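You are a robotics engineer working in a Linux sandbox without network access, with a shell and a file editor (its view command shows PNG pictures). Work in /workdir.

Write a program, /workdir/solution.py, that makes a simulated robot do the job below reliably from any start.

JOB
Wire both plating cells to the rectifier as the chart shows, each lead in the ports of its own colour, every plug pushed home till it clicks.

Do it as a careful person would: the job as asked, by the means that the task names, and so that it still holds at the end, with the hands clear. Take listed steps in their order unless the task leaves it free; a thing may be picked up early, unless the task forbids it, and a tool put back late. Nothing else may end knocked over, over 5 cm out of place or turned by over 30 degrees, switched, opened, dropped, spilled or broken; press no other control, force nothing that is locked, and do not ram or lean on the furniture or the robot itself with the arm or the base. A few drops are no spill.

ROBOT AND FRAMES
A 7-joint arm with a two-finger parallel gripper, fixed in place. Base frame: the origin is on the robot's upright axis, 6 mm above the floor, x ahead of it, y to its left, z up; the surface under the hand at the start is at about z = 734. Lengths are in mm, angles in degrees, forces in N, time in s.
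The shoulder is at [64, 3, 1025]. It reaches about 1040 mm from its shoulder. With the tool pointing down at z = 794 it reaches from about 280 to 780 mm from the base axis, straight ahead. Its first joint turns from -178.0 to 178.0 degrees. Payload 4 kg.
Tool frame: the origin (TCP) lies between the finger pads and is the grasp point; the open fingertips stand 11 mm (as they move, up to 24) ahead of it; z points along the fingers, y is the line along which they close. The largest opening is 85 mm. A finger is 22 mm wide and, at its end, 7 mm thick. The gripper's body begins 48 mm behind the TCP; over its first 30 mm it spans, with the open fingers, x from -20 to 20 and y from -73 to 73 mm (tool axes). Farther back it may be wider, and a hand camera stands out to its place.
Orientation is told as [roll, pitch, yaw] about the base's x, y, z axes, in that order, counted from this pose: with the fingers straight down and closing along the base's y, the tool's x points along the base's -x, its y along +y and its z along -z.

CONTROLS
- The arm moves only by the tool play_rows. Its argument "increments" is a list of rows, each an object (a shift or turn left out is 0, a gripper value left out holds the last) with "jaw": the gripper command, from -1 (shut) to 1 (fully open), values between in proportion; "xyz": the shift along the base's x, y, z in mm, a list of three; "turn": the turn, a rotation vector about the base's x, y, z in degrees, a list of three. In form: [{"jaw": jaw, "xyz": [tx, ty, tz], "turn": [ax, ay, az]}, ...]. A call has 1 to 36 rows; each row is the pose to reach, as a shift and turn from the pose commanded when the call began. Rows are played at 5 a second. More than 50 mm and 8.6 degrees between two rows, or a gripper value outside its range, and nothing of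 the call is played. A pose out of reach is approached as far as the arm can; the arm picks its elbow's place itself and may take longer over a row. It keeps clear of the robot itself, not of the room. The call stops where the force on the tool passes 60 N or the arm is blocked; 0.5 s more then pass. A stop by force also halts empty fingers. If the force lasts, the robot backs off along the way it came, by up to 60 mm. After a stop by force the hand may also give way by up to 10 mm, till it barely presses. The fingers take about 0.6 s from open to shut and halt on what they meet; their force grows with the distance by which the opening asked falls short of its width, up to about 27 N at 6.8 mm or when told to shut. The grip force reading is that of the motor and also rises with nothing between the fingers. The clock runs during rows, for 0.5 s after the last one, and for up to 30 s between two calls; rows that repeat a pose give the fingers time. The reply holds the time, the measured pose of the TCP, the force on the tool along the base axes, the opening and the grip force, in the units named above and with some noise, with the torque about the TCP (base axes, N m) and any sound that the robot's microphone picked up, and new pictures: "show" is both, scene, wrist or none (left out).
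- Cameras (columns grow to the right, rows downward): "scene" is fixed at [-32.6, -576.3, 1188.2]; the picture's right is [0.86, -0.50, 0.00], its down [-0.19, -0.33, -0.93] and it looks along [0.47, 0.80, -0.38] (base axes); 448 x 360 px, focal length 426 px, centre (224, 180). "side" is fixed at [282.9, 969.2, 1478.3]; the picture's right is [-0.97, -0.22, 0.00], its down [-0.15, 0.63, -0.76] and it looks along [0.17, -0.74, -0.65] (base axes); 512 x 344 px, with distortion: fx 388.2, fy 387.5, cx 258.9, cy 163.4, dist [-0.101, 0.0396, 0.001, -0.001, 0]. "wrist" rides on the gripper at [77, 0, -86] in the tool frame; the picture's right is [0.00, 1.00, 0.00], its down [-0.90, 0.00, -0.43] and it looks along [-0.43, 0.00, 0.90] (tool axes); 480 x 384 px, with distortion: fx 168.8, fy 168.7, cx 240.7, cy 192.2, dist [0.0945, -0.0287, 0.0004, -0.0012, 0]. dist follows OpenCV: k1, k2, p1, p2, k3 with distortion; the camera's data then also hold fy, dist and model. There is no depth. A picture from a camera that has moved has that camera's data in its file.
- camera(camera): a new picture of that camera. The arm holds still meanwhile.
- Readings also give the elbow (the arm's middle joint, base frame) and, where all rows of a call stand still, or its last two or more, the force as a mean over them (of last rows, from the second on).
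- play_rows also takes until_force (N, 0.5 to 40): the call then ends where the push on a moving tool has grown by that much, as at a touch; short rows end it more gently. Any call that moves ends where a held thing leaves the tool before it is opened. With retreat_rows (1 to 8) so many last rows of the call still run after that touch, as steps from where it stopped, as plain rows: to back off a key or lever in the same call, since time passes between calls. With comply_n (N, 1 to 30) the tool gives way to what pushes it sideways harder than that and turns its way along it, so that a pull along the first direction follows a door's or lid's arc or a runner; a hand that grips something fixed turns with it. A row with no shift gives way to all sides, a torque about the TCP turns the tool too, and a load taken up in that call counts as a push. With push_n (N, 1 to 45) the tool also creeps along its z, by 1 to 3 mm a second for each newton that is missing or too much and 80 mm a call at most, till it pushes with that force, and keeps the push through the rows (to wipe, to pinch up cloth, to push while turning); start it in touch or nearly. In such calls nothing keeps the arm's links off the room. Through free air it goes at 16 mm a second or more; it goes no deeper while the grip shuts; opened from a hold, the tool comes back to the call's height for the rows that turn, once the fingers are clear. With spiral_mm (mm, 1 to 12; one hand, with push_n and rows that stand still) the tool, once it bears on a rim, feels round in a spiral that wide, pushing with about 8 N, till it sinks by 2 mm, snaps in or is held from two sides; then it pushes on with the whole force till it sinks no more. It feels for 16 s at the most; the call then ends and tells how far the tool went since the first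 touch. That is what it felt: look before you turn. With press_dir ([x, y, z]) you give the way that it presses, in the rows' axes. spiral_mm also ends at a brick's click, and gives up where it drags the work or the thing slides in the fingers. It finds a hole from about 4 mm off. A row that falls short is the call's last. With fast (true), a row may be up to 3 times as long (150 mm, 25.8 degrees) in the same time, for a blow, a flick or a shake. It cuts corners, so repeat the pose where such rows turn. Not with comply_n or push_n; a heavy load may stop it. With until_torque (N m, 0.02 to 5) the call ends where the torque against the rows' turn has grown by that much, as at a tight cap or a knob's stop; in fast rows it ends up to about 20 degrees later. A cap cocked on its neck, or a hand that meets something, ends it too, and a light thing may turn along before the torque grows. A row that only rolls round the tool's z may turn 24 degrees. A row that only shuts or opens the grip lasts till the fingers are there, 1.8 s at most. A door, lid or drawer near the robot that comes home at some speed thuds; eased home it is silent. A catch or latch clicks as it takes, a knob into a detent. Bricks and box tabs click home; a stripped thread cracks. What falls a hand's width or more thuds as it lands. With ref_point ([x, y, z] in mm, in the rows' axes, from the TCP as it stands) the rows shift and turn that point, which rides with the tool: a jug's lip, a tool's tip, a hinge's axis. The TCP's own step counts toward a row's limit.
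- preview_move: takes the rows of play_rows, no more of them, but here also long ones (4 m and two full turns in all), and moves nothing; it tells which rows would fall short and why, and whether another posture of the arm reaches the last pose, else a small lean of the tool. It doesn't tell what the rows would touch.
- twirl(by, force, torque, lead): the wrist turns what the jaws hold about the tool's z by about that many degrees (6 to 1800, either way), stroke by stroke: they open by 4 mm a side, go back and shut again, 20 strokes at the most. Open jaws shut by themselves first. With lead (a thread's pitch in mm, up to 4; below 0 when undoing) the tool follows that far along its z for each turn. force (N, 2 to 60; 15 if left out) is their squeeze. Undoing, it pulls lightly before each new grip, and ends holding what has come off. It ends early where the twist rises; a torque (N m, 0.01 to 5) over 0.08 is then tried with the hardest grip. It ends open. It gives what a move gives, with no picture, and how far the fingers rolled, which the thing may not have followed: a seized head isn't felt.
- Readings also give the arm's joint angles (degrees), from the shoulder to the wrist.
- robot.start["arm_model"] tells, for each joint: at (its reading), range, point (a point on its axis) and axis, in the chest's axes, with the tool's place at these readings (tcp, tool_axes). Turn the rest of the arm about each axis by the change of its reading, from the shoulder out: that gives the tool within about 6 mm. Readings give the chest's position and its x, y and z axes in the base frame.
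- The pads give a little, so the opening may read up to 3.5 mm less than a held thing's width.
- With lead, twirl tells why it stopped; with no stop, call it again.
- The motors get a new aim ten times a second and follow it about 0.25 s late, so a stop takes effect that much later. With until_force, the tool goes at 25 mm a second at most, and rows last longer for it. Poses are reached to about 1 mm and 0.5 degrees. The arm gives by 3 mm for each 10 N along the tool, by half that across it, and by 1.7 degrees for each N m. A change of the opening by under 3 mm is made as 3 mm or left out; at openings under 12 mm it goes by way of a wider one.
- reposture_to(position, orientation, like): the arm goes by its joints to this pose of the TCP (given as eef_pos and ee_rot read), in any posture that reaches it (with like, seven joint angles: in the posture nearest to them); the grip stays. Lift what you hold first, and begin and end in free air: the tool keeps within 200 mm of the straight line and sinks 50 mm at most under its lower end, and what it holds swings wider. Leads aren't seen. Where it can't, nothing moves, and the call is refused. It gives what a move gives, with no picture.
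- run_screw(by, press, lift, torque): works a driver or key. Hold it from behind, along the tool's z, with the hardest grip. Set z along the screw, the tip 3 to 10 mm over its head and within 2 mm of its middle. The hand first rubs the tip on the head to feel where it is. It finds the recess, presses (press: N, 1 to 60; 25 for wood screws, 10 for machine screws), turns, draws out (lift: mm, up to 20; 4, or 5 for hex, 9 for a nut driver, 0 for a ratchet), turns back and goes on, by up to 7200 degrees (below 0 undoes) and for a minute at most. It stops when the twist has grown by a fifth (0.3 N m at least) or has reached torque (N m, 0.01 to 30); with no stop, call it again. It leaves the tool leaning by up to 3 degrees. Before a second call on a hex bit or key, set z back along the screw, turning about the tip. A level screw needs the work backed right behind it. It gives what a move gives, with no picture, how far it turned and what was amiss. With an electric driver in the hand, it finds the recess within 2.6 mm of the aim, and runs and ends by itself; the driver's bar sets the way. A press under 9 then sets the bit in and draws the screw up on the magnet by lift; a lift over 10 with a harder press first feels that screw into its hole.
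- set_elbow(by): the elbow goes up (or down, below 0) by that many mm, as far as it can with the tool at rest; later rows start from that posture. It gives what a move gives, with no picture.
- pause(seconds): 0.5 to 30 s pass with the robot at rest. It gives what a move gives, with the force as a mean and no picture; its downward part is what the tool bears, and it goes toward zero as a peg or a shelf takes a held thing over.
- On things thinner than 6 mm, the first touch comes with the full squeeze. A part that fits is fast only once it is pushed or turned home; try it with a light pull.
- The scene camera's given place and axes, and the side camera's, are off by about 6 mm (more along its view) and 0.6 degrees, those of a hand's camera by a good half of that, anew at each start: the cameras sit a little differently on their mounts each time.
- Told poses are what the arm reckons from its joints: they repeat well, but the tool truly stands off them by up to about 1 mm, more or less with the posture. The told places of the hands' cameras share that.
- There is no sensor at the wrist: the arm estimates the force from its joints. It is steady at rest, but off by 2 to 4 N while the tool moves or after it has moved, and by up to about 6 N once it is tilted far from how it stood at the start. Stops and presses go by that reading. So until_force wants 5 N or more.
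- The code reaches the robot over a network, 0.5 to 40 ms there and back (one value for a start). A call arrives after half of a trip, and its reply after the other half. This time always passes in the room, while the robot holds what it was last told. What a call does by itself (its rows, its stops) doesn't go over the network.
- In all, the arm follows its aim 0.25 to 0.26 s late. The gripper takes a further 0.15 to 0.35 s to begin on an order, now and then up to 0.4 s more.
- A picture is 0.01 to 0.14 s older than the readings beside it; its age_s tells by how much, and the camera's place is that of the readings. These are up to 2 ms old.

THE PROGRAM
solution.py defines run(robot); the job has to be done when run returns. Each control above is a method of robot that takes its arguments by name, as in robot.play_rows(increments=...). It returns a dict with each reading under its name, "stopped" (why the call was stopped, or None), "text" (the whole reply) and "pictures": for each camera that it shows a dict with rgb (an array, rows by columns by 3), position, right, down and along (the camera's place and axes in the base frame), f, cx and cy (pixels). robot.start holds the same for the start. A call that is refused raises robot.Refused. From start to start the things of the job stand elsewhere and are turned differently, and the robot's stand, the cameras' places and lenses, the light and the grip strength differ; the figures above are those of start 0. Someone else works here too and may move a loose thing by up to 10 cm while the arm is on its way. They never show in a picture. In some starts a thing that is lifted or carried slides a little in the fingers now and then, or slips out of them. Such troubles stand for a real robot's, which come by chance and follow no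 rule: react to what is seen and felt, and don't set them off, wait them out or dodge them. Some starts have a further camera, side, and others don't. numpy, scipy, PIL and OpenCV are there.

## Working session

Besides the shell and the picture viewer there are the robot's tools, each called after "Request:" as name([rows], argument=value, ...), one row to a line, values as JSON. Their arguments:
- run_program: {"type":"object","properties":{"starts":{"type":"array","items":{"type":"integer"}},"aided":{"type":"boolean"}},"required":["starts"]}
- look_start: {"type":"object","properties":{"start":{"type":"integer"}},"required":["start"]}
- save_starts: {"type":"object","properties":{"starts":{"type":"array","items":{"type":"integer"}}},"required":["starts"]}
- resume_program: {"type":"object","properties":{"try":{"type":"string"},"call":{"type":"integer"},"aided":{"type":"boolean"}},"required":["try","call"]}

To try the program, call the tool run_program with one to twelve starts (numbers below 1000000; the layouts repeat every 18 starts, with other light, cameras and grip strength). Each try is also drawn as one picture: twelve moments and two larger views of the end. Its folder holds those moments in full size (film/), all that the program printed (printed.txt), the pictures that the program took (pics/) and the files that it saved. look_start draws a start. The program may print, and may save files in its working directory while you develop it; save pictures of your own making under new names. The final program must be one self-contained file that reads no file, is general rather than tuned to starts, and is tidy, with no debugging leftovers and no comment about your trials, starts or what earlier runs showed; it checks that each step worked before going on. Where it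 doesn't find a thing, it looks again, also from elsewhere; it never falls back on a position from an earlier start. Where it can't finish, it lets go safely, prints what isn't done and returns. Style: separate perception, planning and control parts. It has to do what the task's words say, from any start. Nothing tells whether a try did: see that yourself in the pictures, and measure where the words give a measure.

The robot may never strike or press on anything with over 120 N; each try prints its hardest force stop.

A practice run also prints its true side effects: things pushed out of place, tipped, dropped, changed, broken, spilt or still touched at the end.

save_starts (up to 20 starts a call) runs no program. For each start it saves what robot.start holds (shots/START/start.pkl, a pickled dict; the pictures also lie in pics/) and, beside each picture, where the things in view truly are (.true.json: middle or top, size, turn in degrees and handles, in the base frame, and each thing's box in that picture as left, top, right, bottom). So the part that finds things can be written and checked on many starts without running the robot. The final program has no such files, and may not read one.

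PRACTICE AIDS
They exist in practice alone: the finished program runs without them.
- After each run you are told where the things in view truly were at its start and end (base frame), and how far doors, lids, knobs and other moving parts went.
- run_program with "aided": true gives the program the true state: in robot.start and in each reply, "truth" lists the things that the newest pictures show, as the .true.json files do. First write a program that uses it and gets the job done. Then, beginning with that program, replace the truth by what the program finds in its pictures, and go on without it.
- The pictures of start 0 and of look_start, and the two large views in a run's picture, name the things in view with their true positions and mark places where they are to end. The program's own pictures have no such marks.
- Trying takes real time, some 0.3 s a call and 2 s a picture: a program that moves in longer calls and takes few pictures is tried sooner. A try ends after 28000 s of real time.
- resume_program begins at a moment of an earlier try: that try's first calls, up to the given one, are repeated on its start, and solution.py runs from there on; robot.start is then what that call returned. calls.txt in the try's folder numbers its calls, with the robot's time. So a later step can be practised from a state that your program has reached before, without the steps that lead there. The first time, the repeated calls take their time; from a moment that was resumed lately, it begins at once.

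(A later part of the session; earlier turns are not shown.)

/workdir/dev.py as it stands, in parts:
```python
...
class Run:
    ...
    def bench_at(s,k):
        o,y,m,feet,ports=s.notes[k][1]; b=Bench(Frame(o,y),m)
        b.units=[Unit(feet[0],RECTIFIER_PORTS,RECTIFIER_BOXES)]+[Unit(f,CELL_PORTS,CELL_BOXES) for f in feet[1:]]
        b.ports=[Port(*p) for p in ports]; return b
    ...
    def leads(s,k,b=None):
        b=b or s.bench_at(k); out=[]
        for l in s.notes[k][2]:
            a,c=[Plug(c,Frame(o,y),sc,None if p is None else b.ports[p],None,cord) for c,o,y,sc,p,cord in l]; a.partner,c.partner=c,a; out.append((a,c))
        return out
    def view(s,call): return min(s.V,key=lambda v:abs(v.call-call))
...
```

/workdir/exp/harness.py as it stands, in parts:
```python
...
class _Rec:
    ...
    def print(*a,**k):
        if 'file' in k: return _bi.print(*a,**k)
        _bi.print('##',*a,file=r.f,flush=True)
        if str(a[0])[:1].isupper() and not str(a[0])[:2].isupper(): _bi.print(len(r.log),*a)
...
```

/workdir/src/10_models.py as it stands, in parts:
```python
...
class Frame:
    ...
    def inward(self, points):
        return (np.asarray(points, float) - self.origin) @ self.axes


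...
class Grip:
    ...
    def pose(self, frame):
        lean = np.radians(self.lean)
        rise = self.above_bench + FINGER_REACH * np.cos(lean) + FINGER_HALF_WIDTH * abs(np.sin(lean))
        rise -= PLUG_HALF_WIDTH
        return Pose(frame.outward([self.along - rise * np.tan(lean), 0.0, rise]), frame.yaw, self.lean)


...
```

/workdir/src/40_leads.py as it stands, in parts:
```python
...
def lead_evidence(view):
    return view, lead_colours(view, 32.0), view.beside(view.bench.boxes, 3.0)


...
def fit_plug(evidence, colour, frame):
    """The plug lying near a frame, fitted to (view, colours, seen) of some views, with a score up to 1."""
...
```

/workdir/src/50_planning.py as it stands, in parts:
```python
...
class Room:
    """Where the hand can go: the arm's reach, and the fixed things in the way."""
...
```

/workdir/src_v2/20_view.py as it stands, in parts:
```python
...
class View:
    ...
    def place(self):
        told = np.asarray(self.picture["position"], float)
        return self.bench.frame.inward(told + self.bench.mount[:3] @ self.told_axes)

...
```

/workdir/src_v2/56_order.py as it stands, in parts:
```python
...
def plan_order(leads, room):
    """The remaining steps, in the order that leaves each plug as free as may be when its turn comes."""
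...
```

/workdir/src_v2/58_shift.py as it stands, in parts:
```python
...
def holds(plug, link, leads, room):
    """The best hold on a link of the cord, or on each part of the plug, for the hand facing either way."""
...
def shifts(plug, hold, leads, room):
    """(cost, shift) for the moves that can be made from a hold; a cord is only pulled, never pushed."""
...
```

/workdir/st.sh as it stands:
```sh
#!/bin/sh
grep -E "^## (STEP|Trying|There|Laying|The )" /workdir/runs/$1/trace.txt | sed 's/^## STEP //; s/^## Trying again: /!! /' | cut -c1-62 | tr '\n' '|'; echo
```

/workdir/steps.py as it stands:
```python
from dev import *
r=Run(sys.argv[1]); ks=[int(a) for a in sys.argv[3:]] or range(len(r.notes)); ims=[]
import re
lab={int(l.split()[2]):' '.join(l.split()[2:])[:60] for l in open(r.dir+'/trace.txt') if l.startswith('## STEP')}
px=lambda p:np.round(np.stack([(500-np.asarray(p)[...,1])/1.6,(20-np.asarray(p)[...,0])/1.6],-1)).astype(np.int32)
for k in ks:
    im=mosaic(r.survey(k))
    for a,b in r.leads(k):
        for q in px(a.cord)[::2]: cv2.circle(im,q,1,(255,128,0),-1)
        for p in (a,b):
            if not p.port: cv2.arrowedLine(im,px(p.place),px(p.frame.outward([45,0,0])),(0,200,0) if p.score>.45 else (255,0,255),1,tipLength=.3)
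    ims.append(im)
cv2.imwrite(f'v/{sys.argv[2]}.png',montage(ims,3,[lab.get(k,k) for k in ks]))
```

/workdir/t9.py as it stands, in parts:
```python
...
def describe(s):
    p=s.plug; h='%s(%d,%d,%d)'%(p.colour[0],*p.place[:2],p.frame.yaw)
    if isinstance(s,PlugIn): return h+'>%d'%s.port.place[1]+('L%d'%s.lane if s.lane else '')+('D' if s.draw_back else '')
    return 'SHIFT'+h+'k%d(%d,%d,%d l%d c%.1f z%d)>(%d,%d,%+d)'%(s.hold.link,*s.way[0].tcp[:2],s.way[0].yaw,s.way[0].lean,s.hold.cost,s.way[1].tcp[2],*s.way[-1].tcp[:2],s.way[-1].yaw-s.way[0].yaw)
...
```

View /workdir/v/a.png

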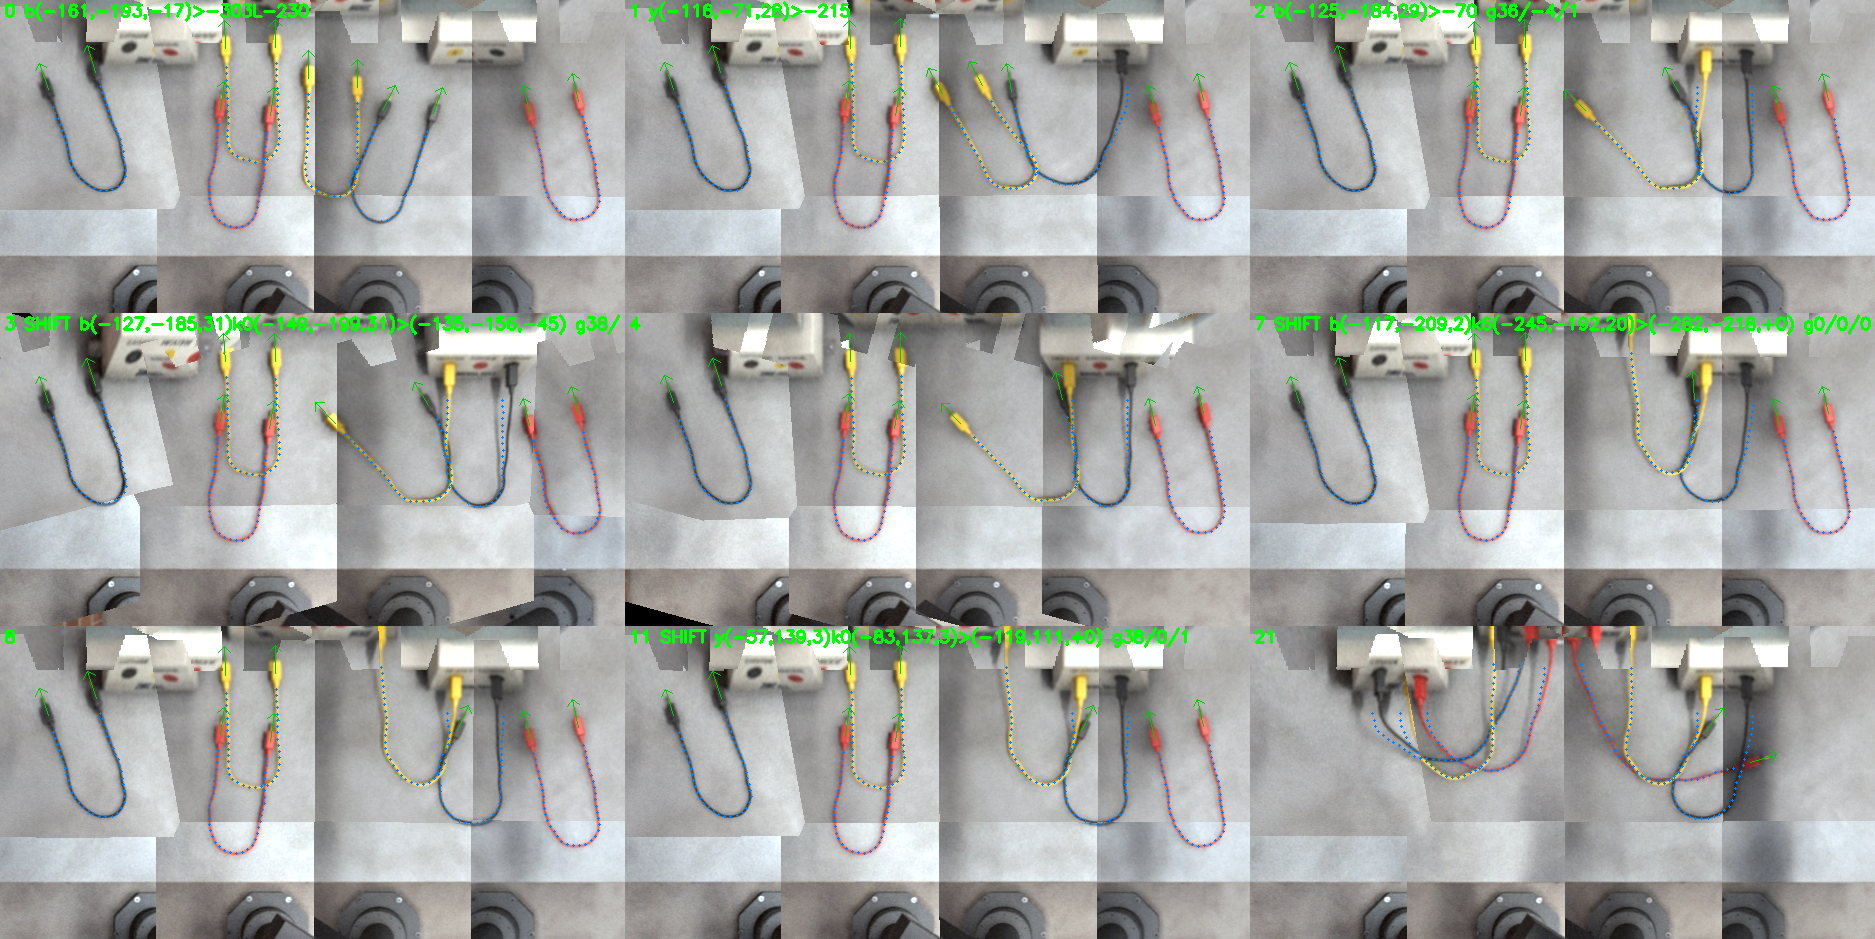

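```bash
cd /workdir && cat > t30.py <<'E'
from t9 import *
r=Run('023_start88')
for k in (4,8,21):
    b=r.bench_at(k); leads=r.leads(k,b); room=Room(b,r.shoulder)
    plug=[p for l in leads for p in l if p.colour=='black' and not p.port and p.place[1]<0][0]
    found=sorted((h for link in [0,2,3,4,6,8,10,12] for h in holds(plug,link,leads,room)),key=lambda h:h.cost)
    print(k,[(h.link,int(h.pose.lean),round(h.cost,1),len(list(shifts(plug,h,leads,room)))) for h in found])
v=r.view(151); print(v.call); b=r.bench_at(2); plug=[p for l in r.leads(2,b) for p in l if p.colour=='black' and not p.port and p.place[1]<0][0]
seen=fit_plug([lead_evidence(v)],'black',plug.frame); print(seen.score,plug.frame.inward(seen.place))
cv2.imwrite('v/a.png',np.hstack([big(u8(v.rgb),2)]))
E
python t30.py; awk '/STEP 3 /,/Trying again/' runs/023_start88/trace.txt | cut -c1-200; cat src/20_view.py src/40_leads.py
```

```text
4 [(8, 0, np.float64(2.6), 0), (8, 0, np.float64(2.7), 0), (10, 0, np.float64(2.9), 0), (12, 0, np.float64(3.0), 0), (10, -12, np.float64(3.6), 0), (12, -25, np.float64(4.0), 0), (0, 38, np.float64(4.1), 105), (0, 38, np.float64(5.2), 111), (2, 0, np.float64(6.4), 54), (3, 0, np.float64(6.5), 57), (4, 0, np.float64(6.6), 14), (6, 0, np.float64(6.9), 7), (2, -25, np.float64(7.5), 36), (6, -12, np.float64(7.5), 5)]
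8 [(6, 0, np.float64(2.3), 0), (6, -25, np.float64(2.6), 0), (8, 0, np.float64(2.6), 0), (8, 0, np.float64(2.7), 0), (10, 0, np.float64(2.8), 0), (0, 12, np.float64(3.0), 203), (12, 0, np.float64(3.0), 0), (0, 38, np.float64(3.3), 158), (0, 38, np.float64(3.3), 114), (4, 38, np.float64(3.4), 8), (10, -25, np.float64(3.7), 0), (12, -25, np.float64(4.0), 0), (0, 0, np.float64(4.5), 220), (0, 0, np.float64(5.3), 131), (2, 0, np.float64(5.6), 48), (3, 0, np.float64(6.2), 30)]
21 [(6, 0, np.float64(2.3), 0), (8, 0, np.float64(2.6), 0), (8, 0, np.float64(2.7), 0), (10, 0, np.float64(2.9), 0), (12, 0, np.float64(3.0), 0), (0, 25, np.float64(3.1), 174), (6, 0, np.float64(3.1), 0), (0, 12, np.float64(3.3), 196), (0, 38, np.float64(3.3), 149), (10, -12, np.float64(3.6), 0), (0, 12, np.float64(4.4), 202), (0, 0, np.float64(5.0), 134), (2, 0, np.float64(5.8), 48), (3, 0, np.float64(6.0), 36), (4, 0, np.float64(6.6), 8)]
150
0.2561484175313916 [-13.2    1.62   0.  ]
## STEP 3 SHIFT b(-127,-185,31)k0(-149,-199,31)>(-135,-156,-45) g38/0/1
167 313.5  [550.1, 176.6, 829.8] [0.0, -38.0, 64.2] F [2.9, 2.2, 0.7] w 23.6 0.0 q [-35, 55, -57, 113, -136, -14, 24]  {'stops so far': 1}
168 315.0  [550.3, 177.6, 815.7] [0.0, -38.0, 64.2] F [2.5, 2.6, 1.0] w 23.6 0.0 q [-34, 56, -54, 113, -135, -11, 24]  {'stops so far': 1}
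169 317.5 {'until_force': 8.0} [550.2, 177.5, 778.7] [-0.3, -38.1, 64.4] F [2.0, 3.6, 0.6] w 23.6 0.0 q [-30, 58, -48, 114, -132, -5, 23] stopped in row 9: the force on the tool changed by as much as 
170 318.2  [549.0, 177.3, 779.0] [0.3, -37.9, 64.5] F [2.7, 0.1, -0.6] w 23.6 0.1 q [-31, 59, -49, 113, -132, -6, 23]  {'stops so far': 1}
## Trying again: the fingers came down on something.


# ======================================================================================
# Perception
# ======================================================================================

class View:
    """A picture of the hand camera, white-balanced, that can be read at bench-frame points."""

    def __init__(self, picture, bench, tool, opening):
        self.picture, self.bench, self.tool, self.opening = picture, bench, tool, opening
        rgb = picture["rgb"].astype(np.float32)
        upper = rgb[:rgb.shape[0] // 2].reshape(-1, 3) + 1.0
        tint = np.median(upper / upper.mean(axis=1, keepdims=True), axis=0)
        self.rgb = rgb / (tint * np.median(upper))
        self.told_axes = np.array([picture["right"], picture["down"], picture["along"]], float)
        self.free = self._beside_hand()

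    @property
    def place(self):
        told = np.asarray(self.picture["position"], float)
        return self.bench.frame.inward(told + self.bench.mount[:3] @ self.told_axes)

    def project(self, points):
        error = Rotation.from_rotvec(self.bench.mount[3:], degrees=True).as_matrix()
        axes = error @ self.told_axes @ about_z(self.bench.frame.yaw)
        return self._lens((np.asarray(points, float) - self.place) @ axes.T)

    def from_tool(self, points):
        tcp, axes = self.tool
        return self.bench.frame.inward(tcp + np.asarray(points, float) @ axes.T)

    def project_from_tool(self, points):
        return self.project(self.from_tool(points))

    def _lens(self, points):
        camera = self.picture
        depth = np.maximum(points[..., 2], 1e-3)
        x, y = points[..., 0] / depth, points[..., 1] / depth
        shrink = 2.0 / np.maximum(np.hypot(x, y), 2.0)     # the lens model holds only near the picture
        x, y = x * shrink, y * shrink
        k1, k2, p1, p2, k3 = camera.get("dist", np.zeros(5))
        r2 = x * x + y * y
        gain = 1.0 + r2 * (k1 + r2 * (k2 + r2 * k3))
        u = x * gain + 2 * p1 * x * y + p2 * (r2 + 2 * x * x)
        v = y * gain + 2 * p2 * x * y + p1 * (r2 + 2 * y * y)
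        grow = 1.0 / np.maximum(shrink, 0.05)
        return np.stack([camera["f"] * u * grow + camera["cx"] - 0.5,
                         camera.get("fy", camera["f"]) * v * grow + camera["cy"] - 0.5], axis=-1)

    def _beside_hand(self):
        """Mask of the pixels that the hand itself does not cover."""
        free = np.ones(self.rgb.shape[:2], np.float32)
        gap, tip = self.opening / 2, FINGER_REACH - 13.3 * (self.opening / FULL_OPENING) ** 2.7
        parts = [corners((-14, gap - 4, tip - 40), (13, gap + 12, tip + 2)),
                 np.vstack([corners((-16, gap - 4, tip - 45), (17, gap + 22, tip - 30)),
                            corners((-20, gap + 20, tip - 56), (17, gap + 36, tip - 44)),
                            corners((-22, 2, -80), (21, 74, -68))]),
                 corners((-22, 0, -80), (22, 30, -58))]
        for part, side in itertools.product(parts, (1, -1)):
            blank_out(free, self.project_from_tool(part * [1, side, 1]))
        return free

    def beside(self, boxes, margin):
        """Mask of the pixels that neither the hand nor the boxes cover."""
        free = self.free.copy()
        for low, high in boxes:
            spans = [np.linspace(a - margin, b + margin, 5) for a, b in zip(low, high)]
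            blank_out(free, self.project(grid(*spans)))
        return free

    def read(self, points, *images):
        """Values of each image at a two-dimensional array of points."""
        pixels = self.project(points).astype(np.float32)
        return [cv2.remap(image, pixels, None, cv2.INTER_LINEAR) for image in images]


def blank_out(mask, pixels):
    cv2.fillConvexPoly(mask, cv2.convexHull(pixels.reshape(-1, 2).round().astype(np.int32)), 0.0)


def ramp(values, low, high):
    return np.clip((values - low) / (high - low), 0.0, 1.0).astype(np.float32)


def hues(rgb):
    """How red, how yellow and how blue the colours are, each from 0 to 1."""
    r, g, b = np.moveaxis(rgb, -1, 0)
    top = rgb.max(axis=-1) + 0.08
    red = ramp((r - g) / top, 0.12, 0.42) * ramp((r - 2 * g + b) / top, 0.0, 0.12)
    yellow = ramp((g - b) / top, 0.10, 0.40) * ramp((r - b) / top, 0.05, 0.2)
    blue = ramp((b - r) / top, 0.10, 0.22)
    return red, yellow, blue


def turned_grid(reach, yaw, step=1.0):
    """Coordinates along and across a heading, for a square filter kernel."""
    span = np.arange(-reach, reach + step / 2, step)
    return np.moveaxis(Frame(np.zeros(3), yaw).inward(grid(span, span, [0.0]))[..., :2], -1, 0)


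def mean_over(image, region):
    """For each cell, the image's mean over the region laid around it."""
    kernel = region.astype(np.float32)
    return cv2.filter2D(image, -1, kernel / kernel.sum(), borderType=cv2.BORDER_CONSTANT)


# ---- The leads -----------------------------------------------------------------------

CORD_STEP = 5.0
LOST_LEAD_COST = 80.0
SURELY_SEEN = 0.45                 # a plug's score


def lead_colours(view, width):
    """For each pixel, how much it looks like each of the COLOURS and like brass; dark counts up to that width."""
    rgb = cv2.GaussianBlur(view.rgb, (0, 0), 0.5)
    red, yellow, _ = hues(rgb)
    size = 2 * int(width / 2 * view.picture["f"] / view.place[2]) + 5
    light = rgb.max(axis=-1)
    ground = cv2.morphologyEx(cv2.GaussianBlur(light, (0, 0), 1.0), cv2.MORPH_CLOSE,
                              cv2.getStructuringElement(cv2.MORPH_ELLIPSE, (size, size)))
    grey = ramp((light - rgb.min(axis=-1)) / (light + 0.08), 0.32, 0.16)
    brass = ramp((rgb[..., :2].min(axis=-1) - rgb[..., 2]) / (light + 0.08), 0.02, 0.2)
    return np.dstack([red, ramp(light / (ground + 1e-3), 0.9, 0.62) * grey, yellow, brass])


def lead_evidence(view):
    return view, lead_colours(view, 32.0), view.beside(view.bench.boxes, 3.0)


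class LeadMap:
    """The bench seen from above: where the views agree on a lead's colour, and at what height."""

    CELL = 2.0
    XS, YS = np.arange(-600.0, 80.0, CELL), np.arange(-640.0, 640.0, CELL)
    HEIGHTS = CORD_RADIUS + np.arange(-40.0, 61.0, 5.0)

    def __init__(self, views):
        self.views = views
        self.plane = grid(self.XS, self.YS, [0.0])
        self.evidence = [lead_evidence(view) for view in views]
        self.plugs = self._layer([self._flattened(*each) for each in self.evidence], PLUG_HALF_WIDTH, 0.0)
        flats = [self._flattened(view, lead_colours(view, 8.0), seen) for view, _, seen in self.evidence]
        layers = np.array([self._layer(flats, z, 0.0 if z == CORD_RADIUS else 0.8) for z in self.HEIGHTS])
        self.cords, self.heights = layers.max(axis=0), self.HEIGHTS[layers.argmax(axis=0)]

    def _flattened(self, view, colours, seen):
        """A view laid onto the bench top: its weighted colours, and the weight."""
        colours, seen = view.read(self.plane, colours, seen)
        weight = seen * (view.place[2] / np.linalg.norm(self.plane - view.place, axis=-1)) ** 3
        return (np.dstack([np.sqrt(colours), np.ones_like(seen)]) * weight[..., None]).astype(np.float32)

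    def _layer(self, flats, z, doubt):
        """The views' vote at one height; the doubt is the part of the strongest vote that is left out."""
        votes = []
        for view, flat in zip(self.views, flats):
            scale = 1.0 - z / view.place[2]
            row, column = (1.0 - scale) * self._cells(view.place)
            votes.append(cv2.warpAffine(flat, np.array([[scale, 0, column], [0, scale, row]]), flat.shape[1::-1]))
        total, left_out = np.sum(votes, axis=0), doubt * np.max(votes, axis=0)[..., :-1]
        return ((total[..., :-1] - left_out) / (total[..., -1:] - left_out + 0.03 + 0.2 * doubt)) ** 2

    def _cells(self, points):
        return np.moveaxis((points[..., :2] - [self.XS[0], self.YS[0]]) / self.CELL, -1, 0)

    def read(self, layer, colour, points):
        return ndimage.map_coordinates(layer[..., COLOURS.index(colour)], self._cells(points), order=1)

    def fade(self, colour, cord):
        """Weaken a cord that is accounted for, so that another may cross it but is not drawn along it."""
        cells = self._cells(cord).T[:, ::-1].round().astype(np.int32)
        most = cv2.polylines(np.ones(self.cords.shape[:2], np.float32), [cells], False, 0.15, 4)
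        self.cords[..., COLOURS.index(colour)] = np.minimum(self.cords[..., COLOURS.index(colour)], most)


def plug_like_spots(lead_map, colour, count):
    """Frames of the blobs that look most like a plug's body, with a cord at one end and a pin at the other."""
    image, brass = lead_map.plugs[..., COLOURS.index(colour)], lead_map.plugs[..., -1]
    yaws, scores = np.arange(-180.0, 180.0, 10.0), []
    for yaw in yaws:
        along, across = turned_grid(56, yaw, lead_map.CELL)
        across = np.abs(across)
        body = (np.abs(along) < PLUG_HALF_LENGTH - 1) & (across < PLUG_HALF_WIDTH - 1)
        shoulders = (np.abs(np.abs(along) - PLUG_HALF_LENGTH - 11) < 5) & (np.abs(across - 8) < 3)
        flanks = (np.abs(along) < PLUG_HALF_LENGTH) & (np.abs(across - PLUG_HALF_WIDTH - 7) < 2)
        cord, beyond = (np.abs(along + 27) < 10) & (across < 2), (np.abs(along - 32) < 10) & (across < 2)
        parts = ((body, 1.0), (shoulders, -0.7), (flanks, -0.4), (cord, 0.2), (beyond, -0.2))
        kernel = sum(weight * part / part.sum() for part, weight in parts)
        pin = mean_over(brass, (np.abs(along - PIN_TIP + 8) < 5) & (across < 2))
        scores.append(cv2.filter2D(image, -1, kernel.astype(np.float32)) * (0.6 + 0.4 * np.sqrt(pin.clip(0.0))))
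    score, which = np.max(scores, axis=0), np.argmax(scores, axis=0)
    spots = []
    while len(spots) < count and score.max() > 0.15:
        cell = np.unravel_index(score.argmax(), score.shape)
        spots.append(Frame(lead_map.plane[cell] + PLUG_HALF_WIDTH * UP, yaws[which[cell]]))
        score[(np.abs(spots[-1].inward(lead_map.plane)[..., :2]) < [27, 12]).all(axis=-1)] = 0.0
    return spots


def depth_inside(outline, pixels):
    """How far the pixels lie inside the convex hull of the outline's points."""
    hull = outline[cv2.convexHull(outline.astype(np.float32), returnPoints=False).ravel()]
    edges = np.roll(hull, -1, axis=0) - hull
    normals = edges[:, ::-1] * [-1, 1] / (np.linalg.norm(edges, axis=1, keepdims=True) + 1e-9)
    return (pixels @ normals.T - (hull * normals).sum(axis=1)).min(axis=1)


class Silhouette:
    """The pixels around a plug in one view, to be compared with the plug's shape."""

    BODY = corners((-PLUG_HALF_LENGTH, -6.7, -6.5), (PLUG_HALF_LENGTH, 6.7, 6.5))
    SLEEVE = np.vstack([corners((-15, -4, -3), (-14, 4, 3)), corners((PLUG_TAIL - 8, -2, -2), (PLUG_TAIL, 2, 1))])
    PIN = corners((PLUG_HALF_LENGTH, -2, -1.5), (PIN_TIP - 1, 2, 1.5))

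    def __init__(self, view, colours, seen, colour, frame, headroom):
        self.view = view
        outline = view.project(frame.outward(corners((PLUG_TAIL - 6, -13, -8), (PIN_TIP + 4, 13, 8 + headroom))))
        low, high = np.clip([outline.min(axis=0), outline.max(axis=0) + 1], 0, seen.shape[::-1]).astype(int)
        rows, columns = np.mgrid[low[1]:high[1], low[0]:high[0]].reshape(2, -1)
        pixels, values = np.column_stack([columns, rows]), colours[rows, columns]
        covered = sum(values[:, COLOURS.index(other)] for other in ("red", "yellow") if other != colour) > 0.5
        near_pin = depth_inside(view.project(frame.outward(self.PIN)), pixels) > -3
        keep = (seen[rows, columns] > 0) & (near_pin | ~covered) & (depth_inside(outline, pixels) > 0)
        self.pixels, self.own, self.brass = pixels[keep], values[keep, COLOURS.index(colour)], values[keep, -1]
        self.outside_weight = 0.5 if colour == "black" else 1.0      # shadows are as dark as a black plug

    def shape(self, frame):
        """For each pixel, how far it shows the plug's plastic, its pin, and what lies around them."""
        body, sleeve, pin = (0.5 + 0.5 * np.tanh(depth_inside(self.view.project(frame.outward(part)), self.pixels))
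                             for part in (self.BODY, self.SLEEVE, self.PIN))
        plastic = np.maximum(body, sleeve)
        return plastic, pin * (1.0 - plastic), (1.0 - pin) * (1.0 - plastic)

    def misfit(self, frame, pin_weight=2.0):
        plastic, pin, around = self.shape(frame)
        return (plastic @ (1.0 - self.own) + self.outside_weight * around @ self.own
                - pin_weight * pin @ (self.brass - 0.3))


def silhouettes(evidence, colour, frame, headroom=0.0):
    """The silhouettes at a frame in the views that show it, the nearest first."""
    patches = [Silhouette(*each, colour, frame, headroom) for each in evidence]
    return sorted((patch for patch in patches if len(patch.own) > 100),
                  key=lambda patch: np.linalg.norm(patch.view.place - frame.origin))


def fit_plug(evidence, colour, frame):
    """The plug lying near a frame, fitted to (view, colours, seen) of some views, with a score up to 1."""
    def moved(x):
        return Frame(frame.outward([x[0], x[1], 0.0]), wrap(frame.yaw + 3.0 * x[2]))

    for _ in range(2):
        patches = silhouettes(evidence, colour, frame)[:3]
        if not patches:
            return Plug(colour, frame, 0.0)
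        fit = minimize(lambda x: sum(patch.misfit(moved(x)) for patch in patches) + 0.1 * x @ x, np.zeros(3),
                       method="Nelder-Mead", options={"initial_simplex": 2.0 * np.eye(4, 3), "xatol": 0.15, "fatol": 1})
        frame = moved(fit.x)
    own, brass = np.concatenate([(patch.own, patch.brass) for patch in patches], axis=1)
    plastic, pin, around = np.concatenate([patch.shape(frame) for patch in patches], axis=1) ** 4
    contrast = own @ plastic / (plastic.sum() + 5.0) - own @ around / (around.sum() + 5.0)
    return Plug(colour, frame, contrast * (0.5 + 0.5 * ramp(brass @ pin / (pin.sum() + 0.1), 0.05, 0.3)))


def fit_tilt(evidence, plug):
    """Fit a loose plug's dip and height as well, and note them if it does not lie flat."""
    patches = silhouettes(evidence, plug.colour, plug.frame, 16.0)[:4]
    pin_weight = 6.0 if plug.colour == "black" else 2.0              # a pin is never mistaken for a shadow

    def moved(x):
        rise = resting_height(3.0 * x[3]) + abs(x[4]) - PLUG_HALF_WIDTH
        return Frame(plug.frame.outward([x[0], x[1], rise]), wrap(plug.frame.yaw + 3.0 * x[2]), 3.0 * x[3])

    def cost(x):
        return sum(patch.misfit(moved(x), pin_weight) for patch in patches) + 0.1 * x @ x + abs(x[4])

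    fits = [minimize(cost, start, method="Nelder-Mead",
                     options={"initial_simplex": start + 2.0 * np.eye(6, 5), "xatol": 0.15, "fatol": 0.5})
            for start in ([0, 0, 0, -5.0, 0], [0, 0, 0, 2.0, 0])]
    frame = moved(min(fits, key=lambda fit: fit.fun).x)
    if len(patches) > 1 and abs(frame.dip) > 3.5:
        plug.tilted, plug.frame = frame, Frame(np.array([*frame.origin[:2], PLUG_HALF_WIDTH]), frame.yaw)


def trace_cord(lead_map, plug, others):
    """Follow the cord from a plug by a beam search over smooth curves.

    Returns {plug reached, or None for an open end: (cost, points)}.
    """
    turns = np.array([0.0, -5.0, 5.0, -11.0, 11.0, -19.0, 19.0, -30.0, 30.0])
    places, yaws, costs = plug.tail[None], np.array([plug.frame.yaw + 180.0]), np.zeros(1)
    history, ends = [], {}

    def path(index):
        points = []
        for layer, parents in reversed(history):
            points.append(layer[index])
            index = parents[index]
        return np.array([plug.tail, *reversed(points)])

    for length in np.arange(CORD_STEP, 1.1 * CORD_LENGTH, CORD_STEP):
        yaws = (yaws[:, None] + turns).ravel()
        places = np.repeat(places, len(turns), axis=0) + CORD_STEP * ahead(yaws)
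        support = lead_map.read(lead_map.cords, plug.colour, places)
        costs = (costs[:, None] + (turns / 35.0) ** 2).ravel() + (1.0 - support) ** 3
        order = np.argsort(costs)
        keys = np.round(np.column_stack([places[order, :2] / 2.5, yaws[order] % 360 / 10])) @ [1e5, 1e2, 1]
        keep = order[np.sort(np.unique(keys, return_index=True)[1])[:1500]]
        places, yaws, costs = places[keep], yaws[keep], costs[keep]
        history.append((places, keep // len(turns)))
        if length == CORD_LENGTH:
            ends[None] = costs[0], path(0)
        for other in others if length > 0.7 * CORD_LENGTH else []:
            totals = (costs + (np.linalg.norm((places - other.tail)[:, :2], axis=1) / 4.0) ** 2
                      + (wrap(yaws - other.frame.yaw) / 25.0) ** 2 + ((length - CORD_LENGTH) / 20.0) ** 2)
            if other not in ends or totals.min() < ends[other][0]:
                ends[other] = totals.min(), path(totals.argmin())
    return ends


def looks_empty(lead_map, port):
    """Whether the nearest views of a port agree that no plug of its colour is in it."""
    points, shares = port.seat.outward(grid(np.arange(-34.0, -5.0, 2.0), [-1.0, 1.0], [0.0])), []
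    for view, colours, _ in sorted(lead_map.evidence, key=lambda each: np.linalg.norm(each[0].place - port.place))[:3]:
        colours, seen = view.read(points, colours, view.free)
        if seen.min() > 0.99:
            shares.append(colours[..., COLOURS.index(port.colour)].mean())
    return max(shares, default=1.0) < 0.45


def gaps_between(points, others):
    """Level distances from each point to each of the others."""
    return np.linalg.norm(points[:, None, :2] - others[None, :, :2], axis=-1)


def joined(lead_map, cord, first, second=None):
    """A lead as a pair of plugs; an end that is only inferred from the cord gets the score 0."""
    second = second or Plug(first.colour, lying_at(cord[-1], bearing(cord[-1] - cord[-3])), 0.0)
    cord[:, 2] = ndimage.median_filter(lead_map.read(lead_map.heights, first.colour, cord), 7)
    first.partner, first.cord, second.partner, second.cord = second, cord, first, cord[::-1]
    return first, second


def unfinished_leads(lead_map, colour, home, count):
    """At most so many leads of a colour that best explain the map, given those of their plugs that are home."""
    plugs = list(home)
    for spot in plug_like_spots(lead_map, colour, 2 * count + 3 - len(home)):
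        fits = [fit_plug(lead_map.evidence, colour, Frame(spot.origin, spot.yaw + flip)) for flip in (0.0, 180.0)]
        plugs += [fit for fit in fits if fit.score > max(0.2, max(f.score for f in fits) - 0.12)]
    options = []
    for plug in plugs:
        apart = [other for other in plugs if np.linalg.norm(other.place - plug.place) > 11.0]
        for other, (cost, cord) in trace_cord(lead_map, plug, apart).items():
            ends = [end for end in (plug, other) if end]
            if sum(end in home for end in ends) < 2:
                options.append((cost + 40.0 * (2.0 - plug.score - (other.score if other else 0.25)), ends, cord))

    def total_cost(choice):
        ends = [end for option in choice for end in option[1]]
        if any(np.linalg.norm(a.place - b.place) < 11.0 for a, b in itertools.combinations(ends, 2)):
            return np.inf
        shared = sum((gaps_between(a[2], b[2]).min(axis=1) < 3.0).sum() for a, b in itertools.combinations(choice, 2))
        lost = count - len(choice) + sum(end not in ends for end in home)
        return sum(option[0] for option in choice) + shared + LOST_LEAD_COST * lost

    best = min((choice for n in range(count + 1) for choice in itertools.combinations(options, n)), key=total_cost)
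    for plug in (end for _, ends, _ in best for end in ends if not end.port):
        fit_tilt(lead_map.evidence, plug)
    return [joined(lead_map, cord, *ends) for _, ends, cord in best]


def find_leads(lead_map, colour, bench):
    """The leads of a colour: first those with both ends home, then the others in what is left of the map."""
    home = {port: Plug(colour, port.seat, port=port) for port in bench.ports if port.wired and port.colour == colour}
    leads = []
    for port in [port for port in home if port.unit == "cell" and bench.mate(port).wired]:
        first, second = home.pop(port), home.pop(bench.mate(port))
        leads.append(joined(lead_map, trace_cord(lead_map, first, [second])[second][1], first, second))
        lead_map.fade(colour, first.cord)
    if len(leads) < len(METALS):
        leads += unfinished_leads(lead_map, colour, list(home.values()), len(METALS) - len(leads))
    return leads
```

View /workdir/v/a.png

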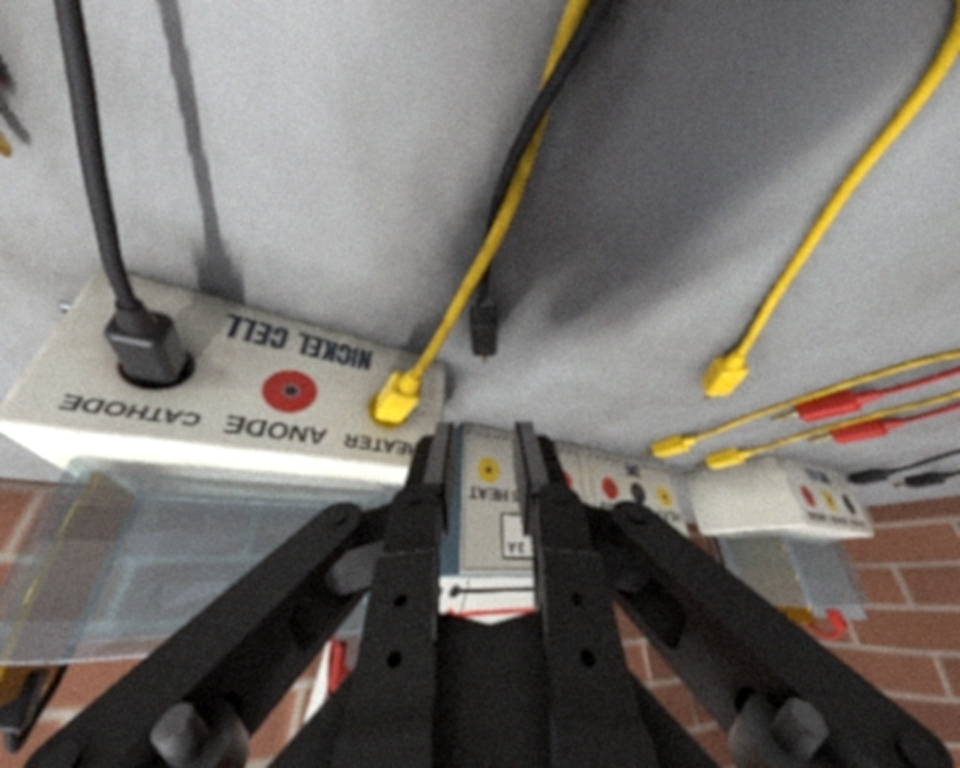

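```bash
cd /workdir && cp -r src src_v3 && cat > t31.py <<'E'
from t9 import *
r=Run('023_start88')
for k in (22,30):
  for n in (0,10,20):
    b=r.bench_at(k); leads=r.leads(k,b); room=Room(b,r.shoulder)
    plug=[p for l in leads for p in l if p.colour=='black' and not p.port and p.place[1]<0][0]
    b.attempts+= [plug.place]*n
    print(k,n,[(describe(s),round(s.cost,1),s.grip is not None) for s in plan_order(leads,room)])
E
python t31.py; grep "^## leads" runs/023_start88/trace.txt | tail -13 | grep -oE "r\[[^]]*\]" | grep -v "W.*W" | tr '\n' ' '; for s in 102 84 107 121 94; do echo; ./st.sh 023_start$s; done
```

```text
22 0 [('b(-146,-229,-35)>-70', 1.7, False), ('r(-198,-298,-71)>-259', 0.7, False)]
22 10 [('b(-146,-229,-35)>-70', 1.7, False), ('r(-198,-298,-71)>-259', 0.7, False)]
22 20 [('r(-198,-298,-71)>-259', 0.7, False), ('b(-146,-229,-35)>-70', 1.7, False)]
30 0 [('b(-146,-228,-37)>-70', 1.8, False), ('r(-198,-298,-71)>-259', 0.7, False)]
30 10 [('b(-146,-228,-37)>-70', 1.8, False), ('r(-198,-298,-71)>-259', 0.7, False)]
30 20 [('r(-198,-298,-71)>-259', 0.7, False), ('b(-146,-228,-37)>-70', 1.8, False)]
r[W-30 -198,-299,-71:0.9] r[-198,-298,-71:0.9 W-30] r[W-30 -198,-298,-71:0.9] r[W-30 -198,-298,-71:0.9] r[-198,-298,-71:0.9 W-30] r[W-30 -198,-298,-71:0.9] r[-198,-299,-71:0.9 W-30] r[W-30 -198,-298,-71:0.9] r[-198,-298,-72:0.9 W-30] r[-198,-298,-71:0.9 W-30] r[W-30 -198,-298,-71:0.9] r[W-30 -198,-298,-71:0.9] r[-198,-299,-71:0.9 W-30] 
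0 r(-100,74,0)>30|1 r(-101,155,16)>216|2 b(-36,463,0)>304L-230|3 SHIFT b(-126,352,59)k0(-126,356,84)>(-191,244,-90) g-12/0/1|4 SHIFT b(-190,251,-1)k0(-172,251,-1)>(-237,364,+45) g0/0/1|5 SHIFT b(-298,356,-109)k0(-301,347,70)>(-182,294,-135) g0/0/1|6 SHIFT b(-176,286,117)k0(-184,302,142)>(-204,486,-45) g0/0/1|!! the lead could not be moved: stopped in row 24: the force o|7 SHIFT b(13,223,-29)k8(-140,313,-28)>(-145,358,+0) g12/0/0|!! the lead could not be moved: stopped in row 8: the force on|8 SHIFT b(5,338,-2)k10(-171,306,65)>(-193,267,+0) g12/0/0|9 SHIFT b(-105,290,-37)k3(-169,312,42)>(-213,321,-45) g0/0/0|!! the lead could not be moved: stopped in row 7: the force on|10 SHIFT b(-198,349,68)k0(-201,340,68)>(-266,452,+0) g0/0/1|!! the fingers came down on something.|11 SHIFT b(0,339,-1)k10(-198,336,-49)>(-234,309,+0) g12/0/0|!! the fingers came down on something.|12 SHIFT b(-92,298,-12)k2(-145,312,-9)>(-228,294,-45) g0/0/0|!! the lead could not be moved: stopped in row 11: the force o|13 SHIFT b(-192,321,101)k3(-187,272,119)>(-209,233,-45) g38/0/|14 SHIFT b(-189,283,87)k0(-189,283,87)>(-203,413,-45) g0/0/1|!! the lead could not be moved: stopped in row 28: the force o|15 SHIFT b(-51,263,-34)k8(-188,360,15)>(-232,350,+0) g0/0/0|!! the fingers came down on something.|16 SHIFT b(-157,385,44)k3(-214,370,-56)>(-251,396,+45) g0/0/0|!! the fingers came down on something.|17 SHIFT b(-243,321,-151)k8(-186,360,27)>(-145,379,+0) g0/0/0|!! the fingers came down on something.|18 SHIFT b(-110,296,-37)k2(-152,332,-53)>(-156,377,+45) g0/0/0|!! the lead could not be moved: stopped in row 8: the force on|19 SHIFT b(-198,380,41)k0(-198,380,41)>(-207,465,+0) g0/0/1|!! the lead could not be moved: stopped in row 9: the force on|20 SHIFT b(-192,387,13)k0(-192,387,13)>(-206,257,-45) g0/0/1|21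 SHIFT b(-254,316,96)k0(-252,298,96)>(-266,427,-45) g0/0/1|!! the fingers came down on something.|22 SHIFT b(-256,312,104)k2(-237,271,12)>(-242,227,+45) g0/0/0|23 SHIFT b(-257,256,162)k0(-257,256,162)>(-276,440,-90) g0/0/1|24 b(-259,424,69)>70|25 SHIFT r(-205,-273,31)k0(-205,-273,31)>(-249,-264,+0) g0/0/1|26 b(-134,-234,-5)>-303|27 y(-83,-98,-19)>-215|28 b(-125,-155,15)>-70|29 y(-64,-28,22)>-110|30 r(-163,-341,30)>-259L-230|31 SHIFT r(-175,-208,28)k3(-239,-246,33)>(-322,-264,+45) g0/0/|32 r(-288,-196,69)>-30|33 y(-266,154,19)>260|34 y(-215,58,-55)>110 g28/-4/1|

0 r(-101,75,0)>30|1 r(-102,155,18)>215|2 SHIFT r(-205,-272,31)k0(-205,-272,31)>(-249,-262,+0) g0/0/1|3 b(-134,-232,-5)>-303|4 y(-85,-95,-19)>-215|5 b(-125,-154,15)>-70|6 y(-64,-27,22)>-110|7 r(-164,-340,29)>-259L-300|8 SHIFT r(-173,-206,28)k3(-238,-243,31)>(-322,-260,+45) g0/0/0|9 r(-289,-191,69)>-30|10 y(-266,155,19)>259|11 SHIFT y(-192,96,-7)k0(-182,95,-7)>(-97,95,+0) g0/0/1|12 y(-107,97,-19)>110|13 b(-35,464,0)>303L-230|14 SHIFT b(-126,352,61)k0(-126,356,86)>(-251,139,-135) g-12/0/|15 SHIFT b(-173,278,44)k2(-210,238,55)>(-254,228,+45) g0/0/0|!! the lead could not be moved: stopped in row 7: the force on|16 SHIFT b(-160,285,32)k2(-205,254,40)>(-249,264,+45) g0/0/0|!! the lead could not be moved: stopped in row 7: the force on|17 SHIFT b(-164,286,24)k4(-227,224,82)>(-310,206,+0) g0/0/0|!! the lead could not be moved: stopped in row 7: the force on|18 b(-242,177,-36)>70D|

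0 y(-212,149,8)>260L-230|1 SHIFT b(-237,205,-20)k0(-237,205,-20)>(-256,389,+0) g0/0/1|2 SHIFT y(-292,184,-76)k0(-292,184,103)>(-261,150,+45) g0/0/1|3 y(-255,145,-52)>110|4 r(-93,59,8)>216|5 r(-88,-16,-14)>30|6 r(-152,-323,14)>-260|7 b(-159,-223,7)>-304|!! the plug did not click in the black port of the nickel cell|8 b(-161,-222,14)>-304 g12/-4/1|9 y(-160,-84,2)>-216L-230|10 b(-169,-145,31)>-70|11 y(-174,12,54)>-110|12 r(-131,-400,-14)>-30|13 SHIFT b(-192,260,37)k8(-248,122,53)>(-353,45,+0) g0/0/0|14 b(-241,137,15)>70D|!! the fingers came down on something.|15 SHIFT b(-243,135,15)k0(-260,130,15)>(-283,92,+0) g0/0/1|!! the fingers came down on something.|16 b(-242,135,15)>70D g12/-4/1|!! the fingers came down on something.|17 SHIFT b(-250,167,26)k2(-299,142,29)>(-343,151,+0) g0/0/0|18 SHIFT b(-242,135,15)k2(-291,113,49)>(-300,29,+0) g0/0/0|19 b(-253,57,5)>70|20 SHIFT b(-288,183,112)k3(-261,113,-70)>(-266,68,+0) g0/0/0|21 b(-283,141,110)>304|

0 y(-119,-43,2)>-215|1 SHIFT b(-124,-85,-10)k0(-124,-85,-10)>(-94,-118,+0) g0/0/1|2 b(-96,-119,-14)>-70|!! the lead could not be moved: stopped in row 23: the held th|3 r(-137,-288,-31)>-30|4 r(-178,-308,-78)>-259|5 b(-63,-97,-5)>-70|6 b(-114,-184,-6)>-303 g28/-4/1|7 y(-124,19,48)>-110|8 y(-174,174,-11)>110|9 SHIFT r(-183,122,-8)k0(-183,122,-8)>(-96,25,+0) g0/0/1|!! the lead could not be moved: stopped in row 10: the held th|10 SHIFT r(-177,119,-6)k0(-168,118,-6)>(-81,21,+0) g0/0/1|11 y(-146,255,61)>260|12 r(-114,36,-43)>216|13 r(-164,-1,-44)>30|14 b(-51,445,14)>304L-300|15 SHIFT b(-137,343,67)k0(-153,323,42)>(-236,305,-90) g38/0/1|16 b(-209,292,-33)>70D|

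0 y(-61,51,-4)>110L-300|1 SHIFT y(-63,133,-54)k3(-124,198,-36)>(-207,216,+45) g38/0/0|2 y(-112,218,5)>260|3 r(-55,11,-8)>216|4 b(-179,-234,-10)>-304|5 y(-137,-64,3)>-216L-230|!! the pin did not find the yellow port of the nickel cell.|6 b(-296,190,-3)>70|7 b(-268,275,103)>304|8 r(-80,-40,-12)>30|9 SHIFT y(-133,-66,-12)k0(-123,-68,-12)>(-146,-29,+0) g0/0/1|10 b(-159,-154,33)>-70|11 y(-154,-27,-14)>-216L-230|12 SHIFT y(-139,84,54)k2(-169,38,58)>(-238,-11,+0) g0/0/0|13 y(-206,31,59)>-110|14 r(-208,-306,10)>-30L-230|15 r(-211,-284,-87)>-260|
```

```bash
cd /workdir && python steps.py 023_start102 a 2 3 4 5 6 7 10 14 23
```

```text
(no output)
```

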